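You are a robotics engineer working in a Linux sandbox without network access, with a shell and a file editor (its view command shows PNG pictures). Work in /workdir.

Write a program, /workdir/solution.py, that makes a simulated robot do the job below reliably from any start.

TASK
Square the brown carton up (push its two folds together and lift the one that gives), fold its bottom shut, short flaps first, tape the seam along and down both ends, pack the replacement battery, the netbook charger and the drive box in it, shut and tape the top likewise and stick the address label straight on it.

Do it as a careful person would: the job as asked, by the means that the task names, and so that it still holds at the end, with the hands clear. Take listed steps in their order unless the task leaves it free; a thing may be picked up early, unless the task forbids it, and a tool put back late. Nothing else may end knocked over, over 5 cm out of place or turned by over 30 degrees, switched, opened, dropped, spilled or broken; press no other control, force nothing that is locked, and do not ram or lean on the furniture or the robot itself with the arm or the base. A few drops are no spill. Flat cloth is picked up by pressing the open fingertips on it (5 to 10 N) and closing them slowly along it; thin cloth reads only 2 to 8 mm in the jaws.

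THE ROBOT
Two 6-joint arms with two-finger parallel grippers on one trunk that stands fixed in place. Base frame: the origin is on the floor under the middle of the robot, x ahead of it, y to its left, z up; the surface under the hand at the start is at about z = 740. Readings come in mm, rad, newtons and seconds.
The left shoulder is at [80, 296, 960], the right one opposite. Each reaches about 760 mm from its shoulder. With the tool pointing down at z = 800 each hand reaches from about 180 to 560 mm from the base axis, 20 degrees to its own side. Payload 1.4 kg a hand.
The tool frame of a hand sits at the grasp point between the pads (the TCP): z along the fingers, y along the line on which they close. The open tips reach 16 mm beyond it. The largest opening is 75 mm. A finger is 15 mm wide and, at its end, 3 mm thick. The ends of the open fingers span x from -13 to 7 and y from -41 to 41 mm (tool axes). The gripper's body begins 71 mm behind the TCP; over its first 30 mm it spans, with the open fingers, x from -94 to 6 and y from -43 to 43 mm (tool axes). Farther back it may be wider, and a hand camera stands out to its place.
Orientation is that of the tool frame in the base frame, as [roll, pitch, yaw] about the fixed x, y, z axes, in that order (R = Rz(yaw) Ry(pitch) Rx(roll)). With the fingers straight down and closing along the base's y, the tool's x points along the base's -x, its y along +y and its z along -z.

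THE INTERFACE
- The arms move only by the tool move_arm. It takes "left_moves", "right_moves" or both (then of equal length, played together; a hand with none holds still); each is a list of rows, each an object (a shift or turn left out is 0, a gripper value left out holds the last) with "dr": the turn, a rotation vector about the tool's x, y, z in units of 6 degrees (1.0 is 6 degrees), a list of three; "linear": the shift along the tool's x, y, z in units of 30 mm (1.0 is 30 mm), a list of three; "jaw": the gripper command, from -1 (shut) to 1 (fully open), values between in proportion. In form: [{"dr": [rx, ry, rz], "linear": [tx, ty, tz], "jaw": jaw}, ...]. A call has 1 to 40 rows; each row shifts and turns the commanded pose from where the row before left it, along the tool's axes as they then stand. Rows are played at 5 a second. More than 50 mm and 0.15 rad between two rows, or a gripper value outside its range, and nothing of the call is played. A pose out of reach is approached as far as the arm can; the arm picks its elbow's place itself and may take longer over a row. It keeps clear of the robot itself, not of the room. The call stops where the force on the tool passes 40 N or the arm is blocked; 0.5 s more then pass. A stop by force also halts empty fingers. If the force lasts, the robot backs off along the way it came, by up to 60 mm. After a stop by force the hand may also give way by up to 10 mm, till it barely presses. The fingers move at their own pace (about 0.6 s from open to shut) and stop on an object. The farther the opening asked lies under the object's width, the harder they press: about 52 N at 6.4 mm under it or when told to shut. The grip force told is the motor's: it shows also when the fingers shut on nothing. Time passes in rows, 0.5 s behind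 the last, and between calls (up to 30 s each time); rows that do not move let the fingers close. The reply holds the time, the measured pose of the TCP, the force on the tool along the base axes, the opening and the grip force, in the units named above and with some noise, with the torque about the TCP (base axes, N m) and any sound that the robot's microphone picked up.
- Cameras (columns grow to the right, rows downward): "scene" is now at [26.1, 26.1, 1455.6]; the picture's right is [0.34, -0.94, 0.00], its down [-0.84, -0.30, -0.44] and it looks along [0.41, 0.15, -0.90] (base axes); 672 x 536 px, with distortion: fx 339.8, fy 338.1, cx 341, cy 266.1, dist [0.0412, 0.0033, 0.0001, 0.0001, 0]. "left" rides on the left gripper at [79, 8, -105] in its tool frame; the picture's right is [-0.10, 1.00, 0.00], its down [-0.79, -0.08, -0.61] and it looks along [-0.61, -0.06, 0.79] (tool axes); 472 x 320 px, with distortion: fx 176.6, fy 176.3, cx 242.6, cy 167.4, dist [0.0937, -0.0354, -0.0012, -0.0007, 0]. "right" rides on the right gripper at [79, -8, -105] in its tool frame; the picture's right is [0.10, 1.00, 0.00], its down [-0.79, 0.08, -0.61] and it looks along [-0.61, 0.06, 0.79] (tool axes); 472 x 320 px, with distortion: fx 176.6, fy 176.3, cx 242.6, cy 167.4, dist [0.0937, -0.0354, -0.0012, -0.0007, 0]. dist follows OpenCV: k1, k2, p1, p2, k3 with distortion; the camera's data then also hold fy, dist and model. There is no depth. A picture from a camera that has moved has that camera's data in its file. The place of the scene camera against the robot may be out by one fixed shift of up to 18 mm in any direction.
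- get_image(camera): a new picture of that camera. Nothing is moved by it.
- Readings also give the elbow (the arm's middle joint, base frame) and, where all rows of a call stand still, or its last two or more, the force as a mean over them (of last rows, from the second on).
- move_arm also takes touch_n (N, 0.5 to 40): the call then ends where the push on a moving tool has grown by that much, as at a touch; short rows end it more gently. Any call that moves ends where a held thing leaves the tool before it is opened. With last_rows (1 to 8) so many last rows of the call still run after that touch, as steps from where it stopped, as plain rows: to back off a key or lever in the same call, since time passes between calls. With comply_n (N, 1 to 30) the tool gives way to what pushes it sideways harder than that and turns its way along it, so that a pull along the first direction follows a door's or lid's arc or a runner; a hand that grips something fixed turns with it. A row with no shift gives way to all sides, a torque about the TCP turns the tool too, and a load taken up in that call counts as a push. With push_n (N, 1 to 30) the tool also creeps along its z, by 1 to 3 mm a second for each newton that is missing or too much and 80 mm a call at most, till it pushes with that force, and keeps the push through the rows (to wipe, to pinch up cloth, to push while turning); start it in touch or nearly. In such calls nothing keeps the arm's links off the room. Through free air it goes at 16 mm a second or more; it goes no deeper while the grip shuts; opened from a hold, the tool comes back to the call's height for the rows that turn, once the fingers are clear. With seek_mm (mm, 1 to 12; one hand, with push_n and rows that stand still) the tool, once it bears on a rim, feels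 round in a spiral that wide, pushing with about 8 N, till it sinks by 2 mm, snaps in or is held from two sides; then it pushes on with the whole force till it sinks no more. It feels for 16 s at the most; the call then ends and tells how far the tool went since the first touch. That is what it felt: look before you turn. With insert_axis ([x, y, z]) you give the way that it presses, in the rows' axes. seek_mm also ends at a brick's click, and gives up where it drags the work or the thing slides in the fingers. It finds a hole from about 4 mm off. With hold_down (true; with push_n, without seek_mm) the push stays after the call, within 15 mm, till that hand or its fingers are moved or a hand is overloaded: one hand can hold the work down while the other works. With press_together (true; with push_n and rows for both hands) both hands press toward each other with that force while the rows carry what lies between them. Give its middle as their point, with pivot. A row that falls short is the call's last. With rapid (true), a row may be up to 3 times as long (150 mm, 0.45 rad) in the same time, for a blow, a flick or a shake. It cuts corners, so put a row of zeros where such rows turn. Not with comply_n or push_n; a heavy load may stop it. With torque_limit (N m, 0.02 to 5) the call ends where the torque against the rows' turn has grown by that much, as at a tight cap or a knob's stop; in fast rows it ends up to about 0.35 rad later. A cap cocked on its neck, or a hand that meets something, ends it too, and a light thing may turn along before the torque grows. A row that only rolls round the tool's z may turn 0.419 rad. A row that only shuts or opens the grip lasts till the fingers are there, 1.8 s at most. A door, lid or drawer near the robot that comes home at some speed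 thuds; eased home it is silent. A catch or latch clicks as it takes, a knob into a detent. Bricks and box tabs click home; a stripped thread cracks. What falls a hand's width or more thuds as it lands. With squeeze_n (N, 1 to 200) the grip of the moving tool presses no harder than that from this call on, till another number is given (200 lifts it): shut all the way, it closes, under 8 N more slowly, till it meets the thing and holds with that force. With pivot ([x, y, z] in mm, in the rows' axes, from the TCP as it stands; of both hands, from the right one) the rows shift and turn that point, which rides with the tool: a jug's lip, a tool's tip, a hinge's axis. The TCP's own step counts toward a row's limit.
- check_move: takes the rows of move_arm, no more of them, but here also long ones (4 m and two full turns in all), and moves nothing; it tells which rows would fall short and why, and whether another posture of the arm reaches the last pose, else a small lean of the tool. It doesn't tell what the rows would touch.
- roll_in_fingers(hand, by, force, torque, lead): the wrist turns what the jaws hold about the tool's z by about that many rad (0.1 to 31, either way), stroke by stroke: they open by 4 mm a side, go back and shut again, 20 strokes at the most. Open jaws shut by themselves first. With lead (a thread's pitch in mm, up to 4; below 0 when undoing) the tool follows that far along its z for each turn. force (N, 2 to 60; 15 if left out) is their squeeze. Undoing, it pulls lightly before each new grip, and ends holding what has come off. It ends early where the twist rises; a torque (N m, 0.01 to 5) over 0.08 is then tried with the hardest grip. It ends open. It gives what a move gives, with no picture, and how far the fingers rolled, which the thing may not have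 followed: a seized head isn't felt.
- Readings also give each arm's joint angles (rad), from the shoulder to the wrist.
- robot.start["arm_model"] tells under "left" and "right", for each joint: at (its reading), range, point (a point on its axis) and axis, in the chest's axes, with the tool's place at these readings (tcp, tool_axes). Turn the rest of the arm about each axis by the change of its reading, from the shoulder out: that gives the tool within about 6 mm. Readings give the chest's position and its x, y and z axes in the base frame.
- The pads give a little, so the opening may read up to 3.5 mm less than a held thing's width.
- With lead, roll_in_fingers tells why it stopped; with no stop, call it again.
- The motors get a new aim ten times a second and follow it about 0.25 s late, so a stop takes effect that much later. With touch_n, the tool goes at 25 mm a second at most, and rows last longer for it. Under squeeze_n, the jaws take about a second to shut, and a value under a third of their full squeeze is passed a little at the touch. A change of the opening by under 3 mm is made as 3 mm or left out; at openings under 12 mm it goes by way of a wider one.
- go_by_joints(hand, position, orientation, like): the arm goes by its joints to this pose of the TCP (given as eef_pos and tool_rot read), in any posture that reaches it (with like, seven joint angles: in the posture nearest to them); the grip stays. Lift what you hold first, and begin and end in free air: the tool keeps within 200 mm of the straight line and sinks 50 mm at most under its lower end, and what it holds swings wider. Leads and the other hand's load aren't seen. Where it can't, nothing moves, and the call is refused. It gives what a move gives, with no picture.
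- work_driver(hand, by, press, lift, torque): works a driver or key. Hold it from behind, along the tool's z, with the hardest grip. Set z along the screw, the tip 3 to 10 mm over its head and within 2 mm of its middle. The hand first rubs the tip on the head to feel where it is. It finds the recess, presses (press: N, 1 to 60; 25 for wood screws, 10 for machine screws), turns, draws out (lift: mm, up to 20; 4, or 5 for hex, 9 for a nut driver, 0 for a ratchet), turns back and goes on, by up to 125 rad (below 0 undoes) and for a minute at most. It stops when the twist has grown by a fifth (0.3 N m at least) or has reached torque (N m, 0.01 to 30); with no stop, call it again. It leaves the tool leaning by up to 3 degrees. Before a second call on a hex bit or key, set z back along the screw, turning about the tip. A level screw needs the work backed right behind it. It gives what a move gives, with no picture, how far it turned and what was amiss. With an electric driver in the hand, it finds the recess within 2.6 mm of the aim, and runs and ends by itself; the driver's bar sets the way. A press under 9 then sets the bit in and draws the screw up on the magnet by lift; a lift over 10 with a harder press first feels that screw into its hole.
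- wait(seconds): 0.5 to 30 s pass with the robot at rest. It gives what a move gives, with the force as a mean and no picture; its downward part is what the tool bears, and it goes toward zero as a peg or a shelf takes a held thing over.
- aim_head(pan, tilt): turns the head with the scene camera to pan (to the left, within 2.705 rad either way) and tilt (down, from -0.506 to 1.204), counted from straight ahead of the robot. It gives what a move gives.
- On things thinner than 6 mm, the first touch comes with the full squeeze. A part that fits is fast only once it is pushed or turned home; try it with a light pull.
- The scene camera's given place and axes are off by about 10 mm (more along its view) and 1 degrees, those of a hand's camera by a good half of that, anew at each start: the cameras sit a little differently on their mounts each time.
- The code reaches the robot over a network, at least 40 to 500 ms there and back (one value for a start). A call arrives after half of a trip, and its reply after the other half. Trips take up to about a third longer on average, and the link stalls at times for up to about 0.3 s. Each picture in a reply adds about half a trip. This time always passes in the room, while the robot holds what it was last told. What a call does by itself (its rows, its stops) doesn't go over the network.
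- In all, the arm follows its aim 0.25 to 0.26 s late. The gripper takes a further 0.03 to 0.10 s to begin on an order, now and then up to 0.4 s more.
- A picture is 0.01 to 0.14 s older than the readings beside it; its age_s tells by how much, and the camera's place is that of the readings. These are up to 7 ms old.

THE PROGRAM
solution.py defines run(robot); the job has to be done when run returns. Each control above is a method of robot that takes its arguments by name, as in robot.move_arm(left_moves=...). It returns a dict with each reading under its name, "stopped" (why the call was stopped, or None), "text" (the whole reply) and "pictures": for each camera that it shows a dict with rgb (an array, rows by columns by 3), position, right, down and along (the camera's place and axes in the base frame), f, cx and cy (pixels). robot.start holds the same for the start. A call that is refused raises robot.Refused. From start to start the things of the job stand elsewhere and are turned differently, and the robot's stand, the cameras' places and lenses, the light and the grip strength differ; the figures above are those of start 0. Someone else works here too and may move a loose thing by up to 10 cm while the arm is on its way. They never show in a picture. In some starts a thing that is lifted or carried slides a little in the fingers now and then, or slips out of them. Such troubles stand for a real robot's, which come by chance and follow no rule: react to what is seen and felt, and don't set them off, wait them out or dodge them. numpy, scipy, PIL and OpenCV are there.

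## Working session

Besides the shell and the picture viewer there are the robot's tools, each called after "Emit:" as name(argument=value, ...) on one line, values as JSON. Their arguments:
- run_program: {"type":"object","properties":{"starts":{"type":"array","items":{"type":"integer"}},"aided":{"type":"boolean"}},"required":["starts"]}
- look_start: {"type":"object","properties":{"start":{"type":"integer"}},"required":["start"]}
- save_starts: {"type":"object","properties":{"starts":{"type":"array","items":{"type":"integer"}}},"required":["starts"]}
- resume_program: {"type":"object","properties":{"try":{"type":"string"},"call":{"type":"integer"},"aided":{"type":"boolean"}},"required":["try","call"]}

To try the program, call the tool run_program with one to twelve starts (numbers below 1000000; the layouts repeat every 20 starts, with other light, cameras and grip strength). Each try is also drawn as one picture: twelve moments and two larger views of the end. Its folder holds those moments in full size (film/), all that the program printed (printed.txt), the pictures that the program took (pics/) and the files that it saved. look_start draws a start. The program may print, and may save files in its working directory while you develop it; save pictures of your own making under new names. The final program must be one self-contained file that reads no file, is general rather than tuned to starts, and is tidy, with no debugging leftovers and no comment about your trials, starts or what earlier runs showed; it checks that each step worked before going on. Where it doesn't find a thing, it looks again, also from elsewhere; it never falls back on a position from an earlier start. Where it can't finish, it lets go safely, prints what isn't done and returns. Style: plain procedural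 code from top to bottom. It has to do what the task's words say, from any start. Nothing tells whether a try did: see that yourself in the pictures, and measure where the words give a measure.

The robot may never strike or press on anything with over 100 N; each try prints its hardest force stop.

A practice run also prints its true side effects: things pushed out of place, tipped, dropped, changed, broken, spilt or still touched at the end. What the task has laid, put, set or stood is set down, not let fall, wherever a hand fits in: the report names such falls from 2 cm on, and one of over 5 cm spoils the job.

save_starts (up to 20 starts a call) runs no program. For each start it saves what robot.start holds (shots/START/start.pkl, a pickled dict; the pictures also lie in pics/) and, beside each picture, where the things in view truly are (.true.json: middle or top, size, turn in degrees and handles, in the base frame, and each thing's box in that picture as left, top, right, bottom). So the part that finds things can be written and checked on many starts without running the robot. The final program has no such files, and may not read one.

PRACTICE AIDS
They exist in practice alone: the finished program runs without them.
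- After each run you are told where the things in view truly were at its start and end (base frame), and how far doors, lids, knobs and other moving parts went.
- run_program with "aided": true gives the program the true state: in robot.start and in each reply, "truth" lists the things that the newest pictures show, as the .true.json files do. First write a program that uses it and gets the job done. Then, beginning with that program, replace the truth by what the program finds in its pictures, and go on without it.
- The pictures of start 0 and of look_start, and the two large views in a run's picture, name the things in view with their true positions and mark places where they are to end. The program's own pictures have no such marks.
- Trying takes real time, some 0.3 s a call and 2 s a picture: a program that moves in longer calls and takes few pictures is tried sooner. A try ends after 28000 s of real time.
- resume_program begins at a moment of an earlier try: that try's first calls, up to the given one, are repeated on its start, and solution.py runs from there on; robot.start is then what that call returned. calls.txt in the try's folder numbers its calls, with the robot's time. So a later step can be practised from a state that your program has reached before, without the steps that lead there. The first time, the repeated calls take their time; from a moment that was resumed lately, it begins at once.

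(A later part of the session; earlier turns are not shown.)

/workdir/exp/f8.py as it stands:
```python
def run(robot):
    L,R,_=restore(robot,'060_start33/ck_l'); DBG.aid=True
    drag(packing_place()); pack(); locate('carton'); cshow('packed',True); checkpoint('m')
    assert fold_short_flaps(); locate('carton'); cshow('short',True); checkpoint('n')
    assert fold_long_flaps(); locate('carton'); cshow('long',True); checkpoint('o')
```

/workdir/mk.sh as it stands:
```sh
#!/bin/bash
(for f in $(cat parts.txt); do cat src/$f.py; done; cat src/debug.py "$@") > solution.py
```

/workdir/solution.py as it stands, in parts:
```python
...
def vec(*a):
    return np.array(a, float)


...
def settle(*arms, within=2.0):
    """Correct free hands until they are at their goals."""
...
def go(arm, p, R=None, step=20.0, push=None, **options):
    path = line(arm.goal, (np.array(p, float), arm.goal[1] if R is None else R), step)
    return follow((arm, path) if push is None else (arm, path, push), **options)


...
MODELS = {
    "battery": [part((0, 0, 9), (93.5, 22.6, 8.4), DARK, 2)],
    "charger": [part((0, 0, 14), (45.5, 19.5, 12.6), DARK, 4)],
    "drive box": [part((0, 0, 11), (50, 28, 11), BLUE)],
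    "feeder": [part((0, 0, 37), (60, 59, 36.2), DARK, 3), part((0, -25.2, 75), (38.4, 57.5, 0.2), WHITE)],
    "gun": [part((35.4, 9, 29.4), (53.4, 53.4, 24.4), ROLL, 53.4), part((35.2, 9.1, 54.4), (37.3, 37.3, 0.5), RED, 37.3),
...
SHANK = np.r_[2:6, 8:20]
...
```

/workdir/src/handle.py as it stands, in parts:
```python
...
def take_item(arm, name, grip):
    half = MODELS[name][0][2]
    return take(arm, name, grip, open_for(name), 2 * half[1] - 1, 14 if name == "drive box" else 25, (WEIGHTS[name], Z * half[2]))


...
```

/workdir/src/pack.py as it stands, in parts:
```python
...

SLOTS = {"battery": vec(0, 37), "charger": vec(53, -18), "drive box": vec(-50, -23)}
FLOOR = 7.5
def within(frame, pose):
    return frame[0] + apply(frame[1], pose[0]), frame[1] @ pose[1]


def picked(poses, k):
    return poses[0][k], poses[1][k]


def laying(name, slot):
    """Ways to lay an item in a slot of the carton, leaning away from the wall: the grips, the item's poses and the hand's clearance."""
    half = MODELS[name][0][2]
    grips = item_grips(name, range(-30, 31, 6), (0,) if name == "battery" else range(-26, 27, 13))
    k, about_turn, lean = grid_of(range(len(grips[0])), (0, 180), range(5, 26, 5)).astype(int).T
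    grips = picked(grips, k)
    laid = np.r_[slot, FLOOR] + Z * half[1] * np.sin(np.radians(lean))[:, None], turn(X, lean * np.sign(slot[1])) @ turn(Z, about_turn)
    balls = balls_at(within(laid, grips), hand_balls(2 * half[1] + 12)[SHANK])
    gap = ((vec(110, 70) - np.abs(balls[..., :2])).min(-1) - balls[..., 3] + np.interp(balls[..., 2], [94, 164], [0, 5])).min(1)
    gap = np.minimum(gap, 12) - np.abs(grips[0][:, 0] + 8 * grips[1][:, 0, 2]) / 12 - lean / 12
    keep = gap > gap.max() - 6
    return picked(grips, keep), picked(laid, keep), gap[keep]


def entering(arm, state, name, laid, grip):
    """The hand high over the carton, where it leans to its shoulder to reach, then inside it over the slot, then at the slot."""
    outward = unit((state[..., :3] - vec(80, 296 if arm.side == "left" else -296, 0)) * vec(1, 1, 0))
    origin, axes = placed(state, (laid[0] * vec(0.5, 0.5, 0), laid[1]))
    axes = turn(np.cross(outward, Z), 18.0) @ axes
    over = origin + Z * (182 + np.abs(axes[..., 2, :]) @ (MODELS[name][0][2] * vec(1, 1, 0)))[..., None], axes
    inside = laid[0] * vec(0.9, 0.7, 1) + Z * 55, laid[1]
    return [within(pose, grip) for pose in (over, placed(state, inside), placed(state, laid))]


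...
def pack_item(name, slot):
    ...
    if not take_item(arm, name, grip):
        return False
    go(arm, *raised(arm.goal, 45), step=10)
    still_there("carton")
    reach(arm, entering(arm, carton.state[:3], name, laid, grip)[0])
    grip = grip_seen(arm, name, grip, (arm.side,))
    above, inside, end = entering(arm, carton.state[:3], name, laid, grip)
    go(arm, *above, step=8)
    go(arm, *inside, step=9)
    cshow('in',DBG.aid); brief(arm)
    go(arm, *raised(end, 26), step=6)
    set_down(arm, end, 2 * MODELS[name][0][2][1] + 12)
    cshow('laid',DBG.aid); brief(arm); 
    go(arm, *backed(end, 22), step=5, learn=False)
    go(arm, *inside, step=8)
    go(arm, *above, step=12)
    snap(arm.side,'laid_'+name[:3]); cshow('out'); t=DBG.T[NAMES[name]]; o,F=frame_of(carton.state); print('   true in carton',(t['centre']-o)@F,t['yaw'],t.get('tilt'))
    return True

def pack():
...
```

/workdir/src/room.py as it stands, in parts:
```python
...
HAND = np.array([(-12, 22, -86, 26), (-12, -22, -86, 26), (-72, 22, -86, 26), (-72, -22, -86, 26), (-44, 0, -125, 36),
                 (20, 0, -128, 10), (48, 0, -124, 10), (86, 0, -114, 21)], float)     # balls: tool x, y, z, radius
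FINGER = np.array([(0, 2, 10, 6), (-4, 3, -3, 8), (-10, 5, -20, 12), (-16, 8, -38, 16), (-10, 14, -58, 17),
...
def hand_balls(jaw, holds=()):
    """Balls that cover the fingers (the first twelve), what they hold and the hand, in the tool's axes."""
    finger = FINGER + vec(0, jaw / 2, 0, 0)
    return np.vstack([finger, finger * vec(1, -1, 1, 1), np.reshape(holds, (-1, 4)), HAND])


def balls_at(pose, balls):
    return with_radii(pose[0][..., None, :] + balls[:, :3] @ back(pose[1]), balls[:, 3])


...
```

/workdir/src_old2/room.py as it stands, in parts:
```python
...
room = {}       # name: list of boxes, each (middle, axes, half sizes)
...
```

```bash
cd /workdir; cat runs/062_start33/printed.txt | grep -v ' fit ' | cut -c1-220 | tail -50; ls runs/062_start33 | head -50; cat src/square.py
```

```text
  [648] the left forearm leant on something, up to 4 N: 
  [649] the left forearm leant on something, up to 6 N: 
  [650] the left forearm leant on something, up to 6 N: 
#651 laid c [384.  33. 787.] front [433.0, 85.0] -45.0 n [ -0.  -0. 100.] bbf:90 fbf:90 lbf:89 lw:88 rbf:89
    l p [385.3  55.8 783.5] err [ 6.6 -6.6  8.4] [-1.7 -1.9  0.6] felt [-0.6  1.6 -2.9] w 50.6
  [652] the left forearm leant on something, up to 5 N: 
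#655 out c [384.  33. 787.] front [433.0, 85.0] -45.0 n [ -0.  -0. 100.] bbf:90 fbf:90 lbf:89 lw:88 rbf:89
   true in carton [ 41.1 -12.8  21. ] -45.0 0
pack drive box [-50. -23.] left [np.float64(11.0), np.float64(14.0), np.float64(11.0), np.float64(-386.0)]
take drive box left 54.8
   in hand drive box ('left',) [0.8] [ 2.   0.2 -1.5  0.   0.7  0.4]
#679 in c [384.  33. 787.] front [433.0, 85.0] -45.0 n [ -0.  -0. 100.] bbf:90 fbf:90 lbf:89 lw:88 rbf:89
    l p [416.4  17.5 831.3] err [-3.8  0.   0. ] [-0.5  0.6  0.4] felt [-0. -0.  0.] w 54.8
#685 laid c [384.  32. 787.] front [433.0, 84.0] -45.0 n [ -0.  -0. 100.] bbf:90 fbf:90 lbf:89 lw:88 rbf:89
    l p [429.3  19.7 776.3] err [0.7 0.8 0.1] [-0.2  0.1  0.2] felt [-0.   0.1  0.2] w 67.6
#689 out c [382.  33. 787.] front [432.0, 85.0] -45.0 n [ -0.  -0. 100.] bbf:90 fbf:90 lbf:89 lw:88 rbf:89
   true in carton [-55.1 -15.5  31. ] 140.0 15
#693 packed c [382.  33. 787.] front [432.0, 85.0] -45.0 n [ -0.  -0. 100.] bbf:90 fbf:90 lbf:89 lw:88 rbf:89
== checkpoint m call 693
tools 17 [-5.  0. -9.] [ 9. -0. -5.] [ 4. -3. -9.] [-7.  4. -5.]
#704 sh20 c [382.  33. 787.] front [432.0, 85.0] -45.0 n [ -0.  -0. 100.] bbf:90 fbf:90 lbf:89 ltf:12 lw:88 rbf:89 rtf:15
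     [ 2.7 -2.   1.7] [-10.   9.  -9.] [-3.   1.6  0.9] [ 6. -6. -4.]
#709 sh60 c [382.  33. 787.] front [432.0, 85.0] -45.0 n [ -0.  -0. 100.] bbf:90 fbf:90 lbf:89 ltf:61 lw:88 rbf:89 rtf:61
     [ 2.8 -2.4 -1.9] [-8.  9. -7.] [-2.8  0.9 -2.1] [ 3. -4. -2.]
#722 off c [382.  33. 787.] front [432.0, 85.0] -45.0 n [ -0.  -0. 100.] bbf:90 fbf:90 lbf:89 ltf:82 lw:88 rbf:89 rtf:80
#727 short c [382.  33. 787.] front [432.0, 85.0] -45.0 n [ -0.  -0. 100.] bbf:90 fbf:90 lbf:89 ltf:82 lw:88 rbf:89 rtf:80
== checkpoint n call 727
drag [385.1  37.2 135.4] [425.  20. 170.] left -1.0 1.0 10.0 0.0 82 7
#742 dragged c [418.  13. 789.] front [430.0, 84.0] -11.0 n [ -0.  -2. 100.] bbf:90 fbf:90 lbf:89 ltf:82 lw:88 rbf:89 rtf:80
    l p [436.4  90.7 883.9] err [-0.9  0.9 -0.1] [ 0.3  0.3 -0.2] felt [0. 0. 0.] w 2.7
tools 29 [ 0.  7. -7.] [ 9. -4. -4.] [-0. -7. -7.] [10. -0.  0.]
#765 lg15 c [418.  14. 787.] front [430.0, 85.0] -11.0 n [ -0.  -0. 100.] bbf:90 btf:3 fbf:90 ftf:14 lbf:89 ltf:82 lw:88 rbf:89 rtf:80
     [-1.2 -7.4 -2.2] [-0.  0.  1.] [1.1 6.9 0. ] [ 0.  1. -1.]
#769 lg34 c [418.  14. 787.] front [431.0, 85.0] -11.0 n [ -0.  -0. 100.] bbf:90 btf:4 fbf:90 ftf:23 lbf:89 ltf:84 lw:89 rbf:89 rtf:80
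     [-1.5 -9.6 -7. ] [3. 7. 1.] [1.2 7.1 0. ] [-0.  0. -1.]
#771 off c [418.  14. 787.] front [430.0, 85.0] -11.0 n [ -0.  -0. 100.] bbf:90 fbf:90 ftf:9 lbf:89 ltf:82 lw:89 rbf:89 rtf:80
#780 lg15 c [418.  14. 787.] front [431.0, 85.0] -11.0 n [ -0.  -0. 100.] bbf:90 btf:13 fbf:90 ftf:12 lbf:89 ltf:82 lw:89 rbf:89 rtf:80
     [ 1.6  8.8 -2.6] [ 1. -3. -2.] [-1.2 -7.9 -3. ] [ 0.  1. -2.]
#784 lg34 c [418.  14. 787.] front [431.0, 85.0] -11.0 n [ -0.  -0. 100.] bbf:90 btf:21 fbf:90 ftf:14 lbf:89 ltf:82 lw:89 rbf:89 rtf:82
     [ 2.5 15.2 -7.9] [ -1. -16. -10.] [ -1.8 -10.5  -4.1] [ 0.  1. -2.]
#787 off c [418.  14. 787.] front [431.0, 85.0] -11.0 n [ -0.  -0. 100.] bbf:90 btf:10 fbf:90 ftf:9 lbf:89 ltf:82 lw:89 rbf:89 rtf:80
Traceback (most recent call last):
  File "solution.py", line 2109, in run
    assert fold_long_flaps(); locate('carton'); cshow('long',True); checkpoint('o')
           ~~~~~~~~~~~~~~~^^
AssertionError
calls.txt
ck_m.pkl
ck_n.pkl
film
film.png
laid_bat.pkl
laid_bat.png
laid_cha.pkl
laid_cha.png
laid_dri.pkl
laid_dri.png
pics
printed.txt
solution.py
v577_scene.pkl
v577_scene.png
v593_scene.pkl
v593_scene.png
v598_left.pkl
v598_left.png
v604_scene.pkl
v604_scene.png
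v611_left.pkl
v611_left.png
v630_left.pkl
v630_left.png
v637_scene.pkl
v637_scene.png
v642_left.pkl
v642_left.png
v660_left.pkl
v660_left.png
v669_scene.pkl
v669_scene.png
v676_left.pkl
v676_left.png
v692_scene.pkl
v692_scene.png
v700_scene.pkl
v700_scene.png
v726_scene.pkl
v726_scene.png
v734_scene.pkl
v734_scene.png
v747_scene.pkl
v747_scene.png
v755_scene.pkl
v755_scene.png

# ---------------------------------------------------------------- squaring the carton up and standing it on end
# In the frame of the flat or lying carton, x runs from its left fold to its right one and the flaps to be shut next
# point along -y.

CAMERA_NEAR = tool_axes(-Z, -Y)
FOLD_JAW = 50.0
OUTER_TIP = vec(0, -FOLD_JAW / 2, 16)       # the finger that bears on the right fold


def at_left_fold(x, z):
    return tip_pose(vec(x - 113, 0, z), turn(Y, -30) @ CAMERA_NEAR)


def at_right_fold(angle, x=0.0, z=0.0):
    """The right hand at the rising fold, when the end walls stand at an angle."""
    fold = vec(110 + x, 0, z) + 140 * turn(-Y, angle)[:, 0] + np.interp(angle, [0, 90], [0, 3]) * X - np.interp(angle, [20, 90], [0, 4]) * Z
    return tip_pose(fold, turn(Y, np.interp(angle, [20, 90], [18, 3])) @ CAMERA_NEAR, OUTER_TIP)


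def pinching(camera_side, hinge, angle):
    """The hand that holds a long flap whose hinge is at a place, with the fingers at an angle down from +y."""
    return backed((hinge, turn(X, -angle) @ tool_axes(Y, X * camera_side)), 35)


def fork_poses(camera_side, rim):
    """The hand before the lying carton's upper flap, with its jaws round it, closing as the carton tilts, and high up."""
    R = pinching(camera_side, Z, 50)[1]

    def at_edge(jaw):
        """The flap's edge rests on the lower pad, and the carton tilts about its far end as the jaws bend the flap."""
        bend = 50 - np.degrees(np.arctan(max(jaw - 3, 0) / 41))
        hinge = Y * (rim - HALF[2]) + turn(X, -0.9 * max(bend - 15, 0)) @ vec(0, -rim, 144.5)
        return hinge + turn(X, -max(bend, 0)) @ vec(0, -FLAP, -1.5) + turn(X, -50) @ vec(0, 25, jaw / 2), R

    around = raised(at_edge(51), 3)
    return [backed(around, 45), around] + [at_edge(jaw) for jaw in np.linspace(32, 0, 10)] + [
        pinching(camera_side, vec(0, 40, np.hypot(rim, 146) + 30), 56)]


def landing_poses(camera_side, rim):
    """The hand that sets the hanging carton on an edge, lets it come upright about this edge and leaves, in its frame then."""
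    arc = [pinching(camera_side, vec(0, -73, 0) + turn(X, 90 - angle) @ vec(0, 144.5, rim), 77) for angle in np.linspace(65, 90, 9)]
    arc = [(p + vec(0, 1.2, 0.5) * k, R) for k, (p, R) in enumerate(arc)]
    return [raised(arc[0], 34)] + arc + [raised(arc[-1], 50)]


def least_ease(arm, states, poses, jaw, touching=("table",), without=()):
    """The least ease of poses in the carton's frame, for each of its states. The carton and the items don't count."""
    return ease_of(arm, placed(states[:, None], stacked(poses)), touching, NOBODY, jaw, ITEMS + ("carton",) + without).min(1)


def room_for(states, balls):
    """How clear balls in the carton's frame are of what can't be moved, and how many items they meet, for each state."""
    balls = placed_balls(states, balls)
    return (gaps(balls, skip=ITEMS + ("carton", "table")).min(1),
            sum(thing_gap(balls, things[name]).min(1) < 12 for name in ITEMS if name in things))


def squaring_space():
    sides = [part((-135, 0, 30), (25, 25, 30), CARD), part((272, 0, 30), (22, 25, 30), CARD), part((0, 160, 130), (113, 45, 15), CARD)]
    return balls_of(MODELS["carton"][:2] + sides + sum((lying([161, 0, 0, 0, 0, skew]) for skew in (60, 30, 0, -45)), []), 40)


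def squaring_place():
    """A place near the flat carton's where it can be squared up and taken by its flap."""
    left, right = bot.arms.values()
    now = things["carton"].state
    states = now + np.vstack([np.zeros(3), grid_of(range(-120, 121, 15), range(-100, 101, 20), range(-24, 25, 12))])
    clear, in_way = room_for(states, squaring_space())
    ease = np.min([clear + 3, 55 + on_table(placed_balls(states, balls_of(MODELS["carton"][:2], 300))).min(1) * (states[:, 0] < now[0]),
                   least_ease(left, states, [at_left_fold(-8, 2)], 0),
                   least_ease(right, states, [at_right_fold(angle, 6, 8) for angle in (0, 45, 90, 138)], FOLD_JAW),
                   6 + np.maximum(least_ease(right, states, fork_poses(1, 161)[1::3], 58), least_ease(left, states, fork_poses(-1, 161)[1::3], 58))],
                  axis=0)
    score = np.minimum(ease, 14) - 2 * in_way - apart(states, now) / 25 - 3 * (apart(states, now) > 0)
    return states[score.argmax()]


def open_carton(force):
    """Push the folds together and lift the right one, then press the walls over. Tells whether the carton opened."""
    left, right = bot.arms.values()
    carton = things["carton"]
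    left.jaw, right.jaw, right.point = 0, FOLD_JAW, OUTER_TIP
    for _ in range(3):
        reach(left, placed(carton.state, at_left_fold(-8, 45)))
        reach(right, placed(carton.state, at_right_fold(0, 8, 45)))
        if locate("carton", "right") < 20:
            break
    state = carton.state.copy()
    along = frame_of(state)[1][:, 0]

    def both(left_pose, right_pose, force=0.0, hold=0):
        ends = placed(state, left_pose), placed(state, right_pose)
        follow(*[(arm, line(arm.goal, end, 4) + [end] * hold, along * force * way)
                 for arm, end, way in zip((left, right), ends, (1, -1))], learn=False, rest=2)

    def height(arm):
        p, R = pose_of(arm)
        return (p + R @ arm.point)[2] - TABLE

    follow((left, line(left.goal, placed(state, at_left_fold(-7, 15)), 10)), (right, line(right.goal, placed(state, at_right_fold(0, 7, 15)), 10)))
    settle(left, right)
    both(at_left_fold(-7, -7), at_right_fold(0, 7, -8))
    low, high = height(left) + 1.5, height(right) + 8
    both(at_left_fold(-7, low + 3), at_right_fold(0, 7, high + 3))
    both(at_left_fold(-6, low), at_right_fold(0, 6, high))
    settle(left, right, within=1.0)
    for push, lift in ((6, 0), (force - 1, 0), (force, 10), (force, 20)):
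        both(at_left_fold(0, low), at_right_fold(0, 0, high + lift), push, 2)
        cshow('lift',DBG.aid)
    last, level = 10, high - 6
    for angle, push, down in ((15, 14, 0), (25, 8, 0), (45, 6, 0), (70, 5, 0), (90, 5, 0.6), (100, 6, 2)):
        way = frame_of(state)[1] @ unit(unit(-220 * X - 140 * turn(-Y, angle)[:, 0]) - Z * down)
        path = [placed(state, at_right_fold(a, 0, level)) for a in np.arange(last + 2.5, angle + 1, 2.5)]
        follow((left, [left.goal] * len(path), -along * push * (way @ along)), (right, path, way * push), learn=False)
        last = angle
        cshow('th%d'%angle,DBG.aid); brief(right); brief(left)
        if angle == 45 and abs((pose_of(right)[0] - right.goal[0] - pose_of(left)[0] + left.goal[0]) @ along) > 25:
            follow(*[(arm, [pose_of(arm)] * 3, np.zeros(3)) for arm in (left, right)], learn=False)
            go(right, *placed(state, at_right_fold(0, 5, high)), step=6, learn=False)
            for arm, way in ((right, along), (left, -along)):
                let_off(arm, way * 12 + Z * 45)
            return False
    let_off(left, -along * 25 + Z * 40)
    go(left, left.goal[0] - along * 90 + Z * 90)
    press(right, [placed(state, at_right_fold(a, 0, level)) for a in np.arange(102.5, 139, 2.5)], -Z * 5)
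    cshow('over',DBG.aid); brief(right)
    call("wait", seconds=3)
    press(right, [placed(state, at_right_fold(a, 0, level)) for a in np.arange(135, 92, -2.5)], -Z)
    let_off(right, along * 15 + Z * 50)
    right.point = TIP
    new_thing("carton", *state, 161, 0, 0, 0, 0, 0, model=lying)
    return True


def states_between(a, b, step=8.0):
    return a[:3] + (b[:3] - a[:3]) * np.r_[0, eased(int(apart(a, b) / step) + 2)][:, None]


def swept(a, b, half):
    """Balls all over the room that a box on the table takes up on its way from one state to another."""
    return placed_balls(states_between(a, b, 30), balls_of([part(Z * half[2], half, CARD)])).reshape(-1, 4)


def facing(state, goal):
    """The goal, turned by half turns to lie as near as can be to a state."""
    return np.concatenate([goal[:2] + 0 * state[..., :2], state[..., 2:3] + (goal[2] - state[..., 2:3] + 90) % 180 - 90], -1)


def landing(state, rim, wish):
    """How and where the lying carton is best stood up, near a wished state: ease, arm, side of its camera, state."""
    ends = np.vstack([grid_of(range(290, 451, 20), range(-140, 221, 20), 15 * (round(state[2] / 15) + np.arange(-8, 9))), facing(state, wish)])
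    footprint = balls_of([part(Z * 30, (113, 73, 30), CARD)], 60)
    room, in_way = room_for(ends, footprint)
    room = np.minimum(room, on_table(placed_balls(ends, footprint)).min(1) - 5)
    room = np.minimum(room, room_for((ends + state) / 2, balls_of([part(Z * 60, (113, 100, 35), CARD)], 60))[0])
    room = np.minimum(room, box_gap(placed_balls(ends, np.array([(-113, -135, 150, 0), (113, -135, 150, 0)])), CHEST).min(1))
    if rim > 120:
        room = np.minimum(room, folding_ease(ends) - 3)
    cost = apart(ends, facing(ends, wish)) / (80 if rim > 120 else 12) + np.abs(ends[:, 2] - state[2]) / 60 + in_way
    options = []
    for arm in bot.arms.values():
        for camera_side in (1, -1):
            poses = landing_poses(camera_side, rim)
            ease = np.minimum(room, least_ease(arm, state[None], fork_poses(camera_side, rim), 58) + 8)
            ease = np.minimum(ease, least_ease(arm, ends, poses[::3], 42))
            ease = np.minimum(ease, least_ease(arm, (ends + state) / 2, poses[:1], 3))
            score = np.minimum(ease, 12) - cost
            options.append((score.max(), ease[score.argmax()], arm, camera_side, ends[score.argmax()]))
    return max(options, key=lambda option: option[0])[1:]


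def forking_place():
    """A place near the lying carton's where its upper flap is in easy reach."""
    now = things["carton"].state
    states = now[:3] + grid_of(range(-120, 121, 20), range(-120, 121, 20), range(-45, 46, 15))
    ease = np.max([least_ease(arm, states, fork_poses(camera_side, now[3])[::3], 58) for arm in bot.arms.values() for camera_side in (1, -1)], axis=0)
    ease = np.minimum(ease, room_for(states, balls_of(lying(now[3:]), 60))[0])
    return states[np.argmax(np.minimum(ease, 12) - apart(states, now) / 25)]


def with_jaws(arm, path, first, last):
    """Follow a path while the jaws go from one width to another, and go on if the flap rattles between them."""
    widths, done = np.linspace(first, last, len(path)), 0
    arm.jaw = last
    for _ in range(6):
        if not follow((arm, path[done:]), ramp=widths[done], learn=False, rest=2, squeeze_n=200):
            break
        done = max(done, np.argmin([size(p - arm.goal[0]) for p, _ in path]))
    if DBG.aid: flapshow(arm)


def stand_up(wish):
    """Take the lying carton by its upper flap and stand it with this flap on top. Tells whether it worked."""
    carton = things["carton"]
    rim = carton.state[3]
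    for _ in range(4):
        ease, arm, camera_side, end = landing(carton.state[:3], rim, wish)
        print('landing',ease,arm.side,camera_side,end)
        if ease < 2:
            slide("carton", forking_place(), [vec(x, 0, 146) for x in (-40, 0, 40)], 75, 3)
            continue
        clear(swept(carton.state, end, (120, 125, 30)))
        park(other(arm))
        arm.jaw = 60
        reach(arm, placed(carton.state, fork_poses(camera_side, rim)[0]))
        if still_there("carton"):
            break
    else:
        raise Trouble("the lying carton's flap is out of reach")
    state = carton.state[:3] + np.r_[frame_of(carton.state)[1][:2, 0] * 143 * np.sin(np.radians(carton.state[8])), 0]
    before, around, *closing, high = [placed(state, pose) for pose in fork_poses(camera_side, rim)]
    above, *arc, away = [placed(end, pose) for pose in landing_poses(camera_side, rim)]
    go(arm, *before, step=8)
    go(arm, *around, step=8)
    settle(arm)
    with_jaws(arm, line(around, closing[0], 3), 60, 32)
    with_jaws(arm, closing, 32, 0)
    cshow('shut',DBG.aid); print(arm.width)
    if not 1 < arm.width < 8:
        with_jaws(arm, closing[::-1] + [around], 0, 60)
        go(arm, *before, step=8)
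        return False
    go(arm, *high, step=6)
    go(arm, *above, step=10)
    settle(arm)
    cshow('hang',DBG.aid)
    go(arm, *arc[0], step=6, learn=False)
    cshow('touch',DBG.aid); brief(arm)
    with_jaws(arm, arc, 8, 42)
    cshow('down',DBG.aid); brief(arm)
    go(arm, *away, step=10)
    new_thing("carton", *end, rim, 0, 0, 0, 0, 0, model=standing)
    return True
```

```bash
cd /workdir; grep -h -A3 'sh148' runs/*/printed.txt | grep '^#' | cut -c1-150; for r in 032 033 034 035 036; do echo == $r; grep -h '^#' runs/${r}_*/printed.txt | cut -c1-160 | tail -14; done
```

```text
#222 sh148 c [308. 166. 756.] front [312.0, 235.0] -94.0 n [100.  -7.  -0.] bbf:-15 lw:10
#224 sh148 c [308. 166. 756.] front [312.0, 235.0] -94.0 n [100.  -7.  -0.] bbf:-15 lw:10
#228 off c [308. 172. 776.] front [312.0, 234.0] -94.0 n [100.  -8.  -0.] bbf:-15 lw:27
#262 sh148 c [364. -28. 856.] front [293.0, -37.0] -81.0 n [  -0.   -0. -100.] lbf:147 lw:88 rbf:149
#264 sh148 c [364. -28. 856.] front [293.0, -37.0] -81.0 n [  -0.   -0. -100.] lbf:147 lw:88 rbf:149
#268 off c [363. -26. 856.] front [292.0, -36.0] -81.0 n [  -0.   -0. -100.] lbf:89 lw:88 rbf:90
#253 sh148 c [426.  54. 856.] front [354.0, 55.0] -90.0 n [  -0.   -0. -100.] bbf:-8 lbf:149 lw:88 rbf:148
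#255 sh148 c [426.  54. 856.] front [354.0, 55.0] -90.0 n [  -0.   -0. -100.] bbf:-8 lbf:149 lw:88 rbf:148
#259 off c [426.  52. 856.] front [354.0, 54.0] -90.0 n [  -0.   -0. -100.] bbf:-8 lbf:90 lw:88 rbf:89
#245 sh148 c [375.  71. 856.] front [303.0, 68.0] -88.0 n [  -0.   -0. -100.] bbf:-8 lbf:148 lw:90 rbf:149
#247 sh148 c [376.  71. 856.] front [304.0, 68.0] -88.0 n [  -0.   -0. -100.] bbf:-8 lbf:148 lw:90 rbf:149
#251 off c [375.  71. 856.] front [303.0, 68.0] -88.0 n [  -0.   -0. -100.] bbf:-8 lbf:89 lw:90 rbf:89
#712 sh148 c [404.  14. 787.] front [448.0, 70.0] -39.0 n [ -0.  -0. 100.] bbf:90 btf:3 fbf:90 lbf:89 ltf:138 lw:88 rbf:89 rtf:137
#716 off c [404.  14. 787.] front [448.0, 70.0] -39.0 n [ -0.  -0. 100.] bbf:90 fbf:90 lbf:89 ltf:82 lw:88 rbf:89 rtf:81
== 032
#63 at92 c [426. -44. 856.] u [  -7. -100.    0.] n [  -0.   -0. -100.] lbf:77 lw:87 rbf:76
#64   off c [414.5 -45.5 856. ] u [  -9. -100.    0.] n [  -0.   -0. -100.] lbf:38 lw:86 rbf:38
#65 at92 c [418.5 -46.5 856. ] u [  -8. -100.    0.] n [  -0.   -0. -100.] btf:2 lbf:77 lw:87 rbf:76
#67   off c [412.5 -46.  856. ] u [  -8. -100.    0.] n [  -0.   -0. -100.] btf:2 lbf:45 lw:87 rbf:45
#68 at115 c [416.  -46.5 856. ] u [  -8. -100.    0.] n [  -0.   -0. -100.] btf:3 lbf:99 lw:87 rbf:95
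#69   off c [409. -45. 856.] u [  -7. -100.    0.] n [  -0.   -0. -100.] btf:3 lbf:52 lw:87 rbf:50
#70 at135 c [417.5 -45.  856. ] u [  -7. -100.    0.] n [  -0.   -0. -100.] btf:7 lbf:111 lw:87 rbf:96
#71   off c [407.5 -45.  856. ] u [  -7. -100.    0.] n [  -0.   -0. -100.] btf:7 lbf:60 lw:87 rbf:54
#72 at135 c [415.5 -44.5 856.5] u [  -8. -100.    0.] n [  -1.   -0. -100.] btf:7 lbf:111 lw:87 rbf:95
#74   off c [405.5 -44.  856. ] u [  -7. -100.    0.] n [  -0.   -0. -100.] btf:7 lbf:66 lw:88 rbf:56
#75 at150 c [416.5 -44.  857. ] u [  -8. -100.    0.] n [  -2.   -0. -100.] btf:7 lbf:122 lw:87 rbf:97
#76   off c [404.5 -43.5 856. ] u [  -8. -100.    0.] n [  -0.   -0. -100.] btf:7 lbf:71 lw:88 rbf:65
#77 20s c [404.5 -43.  856. ] u [  -8. -100.    0.] n [  -0.   -0. -100.] btf:7 lbf:70 lw:87 rbf:62
== 033
== 034
#88 at30 c [411.5 -38.5 856. ] u [   6. -100.    0.] n [  -0.   -0. -100.] bbf:4 fbf:6 lbf:70 lw:89 rbf:57
#89 at60 c [418.5 -35.  856. ] u [   8. -100.    0.] n [  -0.   -0. -100.] bbf:4 btf:3 fbf:6 ftf:-3 lbf:70 lw:89 rbf:57
#90 at108 c [437.5 -32.5 854.5] u [   8. -100.   -0.] n [  -2.   -0. -100.] bbf:3 btf:17 fbf:5 ftf:-9 lbf:70 lw:89 rbf:57
#92   off c [412.5 -34.  856. ] u [ 12. -99.   0.] n [  -0.   -0. -100.] bbf:3 btf:6 fbf:5 lbf:70 lw:88 rbf:57
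#93 at108 c [432. -31. 853.] u [ 13. -99.  -0.] n [  -1.   -0. -100.] bbf:3 btf:20 fbf:6 ftf:-16 lbf:70 lw:89 rbf:57
#95   off c [407.  -31.5 856. ] u [ 17. -98.   0.] n [  -0.   -0. -100.] bbf:3 btf:7 fbf:6 lbf:72 lw:88 rbf:58
#96 at108 c [424. -28. 853.] u [ 17. -99.  -0.] n [  -1.   -0. -100.] bbf:3 btf:20 fbf:6 ftf:-15 lbf:72 lw:89 rbf:58
#99   off c [404.5 -28.  856. ] u [ 21. -98.   0.] n [  -0.   -0. -100.] bbf:3 btf:7 fbf:6 lbf:75 lw:88 rbf:61
#100 at108 c [423.5 -24.5 853. ] u [ 20. -98.  -0.] n [  -1.   -0. -100.] bbf:4 btf:20 fbf:7 ftf:-15 lbf:74 lw:88 rbf:60
#106   off c [395. -33. 856.] u [ 32. -95.   0.] n [  -0.   -0. -100.] bbf:5 btf:8 fbf:16 ftf:-3 lbf:84 lw:88 rbf:74
#107 30s c [395. -33. 856.] u [ 32. -95.   0.] n [  -0.   -0. -100.] bbf:4 btf:8 fbf:14 ftf:-3 lbf:84 lw:88 rbf:72
#110 60s c [387.  -23.5 856. ] u [ 51. -86.   0.] n [  -0.   -0. -100.] btf:8 fbf:11 ftf:-4 lbf:83 lw:88 rbf:66
== 035
#63 at60 c [418.5 -41.5 856. ] u [  -9. -100.    0.] n [  -0.   -0. -100.] lbf:41 lw:85 rbf:41
#64 at100 c [420.5 -42.5 856. ] u [  -8. -100.    0.] n [  -0.   -0. -100.] lbf:81 lw:87 rbf:81
#65 at120 c [420.5 -42.5 856. ] u [  -8. -100.    0.] n [  -0.   -0. -100.] lbf:103 lw:87 rbf:103
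#66 at148 c [420.5 -42.5 856. ] u [  -8. -100.    0.] n [  -0.   -0. -100.] lbf:126 lw:87 rbf:127
#68   off c [419.5 -42.5 856. ] u [  -8. -100.    0.] n [  -0.   -0. -100.] lbf:74 lw:87 rbf:68
#69 at148 c [420.5 -43.  856. ] u [  -7. -100.    0.] n [  -0.   -0. -100.] lbf:131 lw:87 rbf:128
#71   off c [420.5 -42.5 856. ] u [  -8. -100.    0.] n [  -0.   -0. -100.] lbf:82 lw:87 rbf:80
#72 at148 c [420.5 -42.5 856. ] u [  -8. -100.    0.] n [  -0.   -0. -100.] lbf:130 lw:87 rbf:130
#75   off c [420.5 -42.5 856. ] u [  -8. -100.    0.] n [  -0.   -0. -100.] lbf:82 lw:87 rbf:82
#76 at148 c [420.5 -42.5 856. ] u [  -8. -100.    0.] n [  -0.   -0. -100.] lbf:133 lw:87 rbf:131
#81   off c [420.5 -42.5 856. ] u [  -8. -100.    0.] n [  -0.   -0. -100.] lbf:85 lw:87 rbf:83
#82 20s c [420.5 -42.5 856. ] u [  -8. -100.    0.] n [  -0.   -0. -100.] lbf:85 lw:87 rbf:83
== 036
#65 at50 c [419.5 -41.5 856. ] u [  -9. -100.    0.] n [  -0.   -0. -100.] lbf:50 lw:85 rbf:47
#66 at75 c [419. -43. 856.] u [  -7. -100.    0.] n [  -0.   -0. -100.] lbf:74 lw:86 rbf:73
#67 at100 c [419. -43. 856.] u [  -7. -100.    0.] n [  -0.   -0. -100.] lbf:117 lw:87 rbf:103
#68 at125 c [419. -43. 856.] u [  -7. -100.    0.] n [  -0.   -0. -100.] lbf:147 lw:87 rbf:133
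#69 at148 c [420.5 -43.  856. ] u [  -7. -100.    0.] n [  -0.   -0. -100.] lbf:148 lw:87 rbf:150
#71 held c [420.5 -43.  856. ] u [  -7. -100.    0.] n [  -0.   -0. -100.] lbf:148 lw:87 rbf:149
#74 off c [416.5 -39.5 856. ] u [-12. -99.   0.] n [  -0.   -0. -100.] lbf:89 lw:87 rbf:90
#82 at0 c [414.  -45.5 856. ] u [   1. -100.    0.] n [  -0.   -0. -100.] lbf:89 lw:87 rbf:90
#83 at25 c [429. -60. 856.] u [ 39. -92.   0.] n [  -0.   -0. -100.] bbf:8 fbf:8 lbf:89 lw:87 rbf:90
#84 at50 c [429.5 -58.  856. ] u [ 61. -79.   0.] n [  -0.   -0. -100.] bbf:9 fbf:6 lbf:89 lw:87 rbf:90
#85 at75 c [427. -59. 856.] u [ 64. -77.   0.] n [  -0.   -0. -100.] bbf:12 fbf:5 lbf:89 lw:87 rbf:90
#86 at92 c [426. -59. 856.] u [ 64. -77.   0.] n [  -0.   -0. -100.] bbf:14 fbf:9 lbf:89 lw:87 rbf:90
#88 held c [425.5 -60.  856. ] u [ 64. -77.   0.] n [  -0.   -0. -100.] bbf:14 fbf:9 ftf:2 lbf:89 lw:87 rbf:90
#91 off c [374.5 -62.  856. ] u [ 34. -94.   0.] n [  -0.   -0. -100.] lbf:89 lw:87 rbf:90
```

```bash
cd /workdir; tail -32 runs/035_start3/solution.py | cut -c1-200; sed -n 55,85p runs/035_start3/calls.txt | cut -c1-120; grep -n -B1 -A3 -E '^(71[0-9]) ' runs/061_start33/calls.txt | cut -c1-120 | head -20; head -3 runs/061_start33/calls.txt
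```

```text
def best_tool(a,tips,zs,xs,touching=('carton',),partner=None,jaw=None,at=TIP):
    best=(-999,)
    for cost,z in zs:
        for x in xs:
            T=tool_axes(z,x); e=99
            for p in tips:
                e=min(e,ease_of(a,(p-T@at,T),touching=touching,partner=partner,jaw=jaw))
                if min(e,25)-cost<best[0]: break
            if min(e,25)-cost>best[0]: best=(min(e,25)-cost,T,e,z,x)
    print('  tool',a.side,round(best[2]),best[3],best[4]); return best[1]
def run(robot):
    L,R,_=restore(robot,'031_start3/ck_a'); c,u,w=cframe(); c[2]=0; C=np.column_stack([u,w,Z]); room['carton']=[(c+Z*856,C,vec(113,73,116))]
    L.jaw=R.jaw=0; S=((L,u),(R,-u)); T={}
    for a,inw in S: T[a.side]=tool_axes(-Z+inw*0.62,-inw)
    def P(a,inw,th,r=None):
        r=np.interp(th,[0,90,135],[58,50,54]) if r is None else r
        p=arc_point(c-inw*111.5+Z*898,inw,th,r)+3*(Z*np.sin(np.radians(th))-inw*np.cos(np.radians(th)))
        return p-T[a.side]@vec(0,0,16),T[a.side]
    for a,inw in S: travel(a,P(a,inw,-20))
    room['carton']=[(c+Z*856+w*s*71.5,C,vec(113,2,116)) for s in (1,-1)]
    print([[round(ease_of(a,P(a,inw,th),partner=NOBODY)) for th in (-15,40,90,135)] for a,inw in S])
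    settle(L,R); last=-20
    for top,hold in ((60,0),(100,0),(120,0),(148,0),(148,30),(148,60),(148,120)):
        follow(*[(a,[P(a,inw,th) for th in np.arange(last,top+1,5)]+[P(a,inw,top)]) for a,inw in S],learn=False); cshow('at%d'%top)
        if top<140: last=top; continue
        if not hold: snap('scene','s0'); brief(L); brief(R)
        for k in range(hold//30): call('wait',seconds=30)
        last=65
        follow(*[(a,[P(a,inw,th) for th in np.arange(top,last-1,-8)]) for a,inw in S],learn=False); cshow('  off')
    call('wait',seconds=20); cshow('20s'); 
    for a,inw in S: go(a,a.goal[0]+Z*70-inw*80)
    snap('scene','s1'); checkpoint('a')
55 111.0 s get_image
56 111.1 s get_image
57 115.5 s move_arm
58 122.1 s move_arm
59 123.3 s move_arm
60 124.4 s move_arm
61 125.6 s move_arm
62 126.8 s move_arm
63 131.2 s move_arm
64 133.9 s move_arm
65 135.9 s move_arm
66 138.1 s move_arm
67 138.1 s get_image
68 141.3 s move_arm
69 145.7 s move_arm
70 176.3 s wait
71 179.3 s move_arm
72 183.7 s move_arm
73 214.3 s wait
74 244.8 s wait
75 247.8 s move_arm
76 252.2 s move_arm
77 282.7 s wait
78 313.3 s wait
79 343.8 s wait
80 374.4 s wait
81 377.4 s move_arm
82 398.0 s wait
83 400.2 s move_arm
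84 402.3 s move_arm
85 402.5 s get_image
709-709 1534.5 s move_arm
710:710 1536.2 s move_arm
711:711 1538.0 s move_arm
712:712 1538.4 s get_image
713:713 1540.7 s move_arm
714:714 1543.3 s move_arm
715:715 1545.4 s move_arm
716:716 1545.7 s get_image
1 5.3 s move_arm
2 12.7 s move_arm
3 14.3 s aim_head
```

```bash
cd /workdir; python - <<'E'
import re
def sub(f,a,b):
    s=open(f).read(); assert a in s,(f,a); open(f,'w').write(s.replace(a,b))
sub('src/room.py','(86, 0, -114, 21)','(90, 0, -112, 21)')
sub('src/pack.py','vec(53, -18), "drive box": vec(-50, -23)','vec(57, -18), "drive box": vec(-53, -23)')
sub('src/pack.py','(0,) if name == "battery" else range(-26, 27, 13))','range(-21, 22, 7) if name == "battery" else (-27, -18, 18, 27))')
sub('src/pack.py',' + np.interp(balls[..., 2], [94, 164], [0, 5])).min(1)',').min(1)')
sub('src/pack.py','np.minimum(gap, 12) - np.abs(grips[0][:, 0] + 8 * grips[1][:, 0, 2]) / 12','np.minimum(gap, 14) - np.abs(grips[0][:, 0] + 8 * grips[1][:, 0, 2]) / 12')
sub('src/pack.py','vec(0.9, 0.7, 1) + Z * 55','vec(1, 0.7, 1) + Z * 60')
sub('src/pack.py','''    go(arm, *inside, step=9)
''','''    go(arm, *inside, step=9)
    settle(arm)
''')
sub('src/handle.py','14 if name == "drive box" else 25','14 if name == "drive box" else 35')
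E
./mk.sh exp/f8.py; cat > tmp/q.py <<'E'
exec(open('solution.py').read())
for n,s in SLOTS.items():
    g,l,gap=laying(n,s)
    for k in np.argsort(-gap)[:8:2]:
        p=within(picked(l,k),picked(g,k)); b=balls_at(p,hand_balls(2*MODELS[n][0][2][1]+12)[SHANK])
        print(n,round(gap[k],1),'tcp',p[0],'z',p[1][:,2]*100,'x',p[1][:,0]*100,'xgap',110-(b[:,0]+b[:,3]).max().round(),110+(b[:,0]-b[:,3]).min().round(),'ygap',70-(b[:,1]+b[:,3]).max().round(),70+(b[:,1]-b[:,3]).min().round())
    print(len(gap))
E
python tmp/q.py
```

```text
battery 3.7 tcp [12.3 28.  36.3] z [ 20.8  41.3 -88.7] x [97.8 -8.8 18.8] xgap 12.0 8.0 ygap 7.0 14.0
battery 3.7 tcp [-12.3  28.   36.3] z [-20.8  41.3 -88.7] x [-97.8  -8.8  18.8] xgap 8.0 12.0 ygap 7.0 14.0
battery 2.4 tcp [-6.2 28.3 35.8] z [-10.5  42.  -90.1] x [-99.5  -4.4   9.5] xgap 10.0 5.0 ygap 7.0 12.0
battery 2.4 tcp [-6.2 28.3 35.8] z [-10.5  42.  -90.1] x [-99.5  -4.4   9.5] xgap 10.0 5.0 ygap 7.0 12.0
64
charger 11.0 tcp [ 35.7 -11.6  36.6] z [ 40.7 -23.6 -88.2] x [91.4 10.5 39.3] xgap 17.0 19.0 ygap 14.0 16.0
charger 7.0 tcp [ 27.5 -11.6  36.4] z [ 30.9 -24.6 -91.9] x [95.1  8.  29.8] xgap 10.0 16.0 ygap 13.0 17.0
charger 6.6 tcp [ 35.7 -13.7  35.4] z [ 40.7 -15.9 -90. ] x [91.4  7.1 40.1] xgap 17.0 19.0 ygap 19.0 9.0
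charger 6.4 tcp [ 27.5 -13.7  35.2] z [ 30.9 -16.5 -93.7] x [95.1  5.4 30.4] xgap 10.0 16.0 ygap 19.0 9.0
18
drive box 3.6 tcp [-31.7 -15.6  37.4] z [-40.7 -31.2 -85.8] x [-91.4  13.9  38.2] xgap 15.0 21.0 ygap 7.0 9.0
drive box 2.3 tcp [-32.5 -15.6  37.3] z [-30.9 -32.5 -89.4] x [-95.1  10.6  29. ] xgap 21.0 5.0 ygap 6.0 10.0
drive box 1.8 tcp [-23.5 -15.6  37.3] z [-30.9 -32.5 -89.4] x [-95.1  10.6  29. ] xgap 12.0 14.0 ygap 6.0 10.0
drive box 1.8 tcp [-22.7 -15.6  37.4] z [-40.7 -31.2 -85.8] x [-91.4  13.9  38.2] xgap 6.0 30.0 ygap 7.0 9.0
36
```

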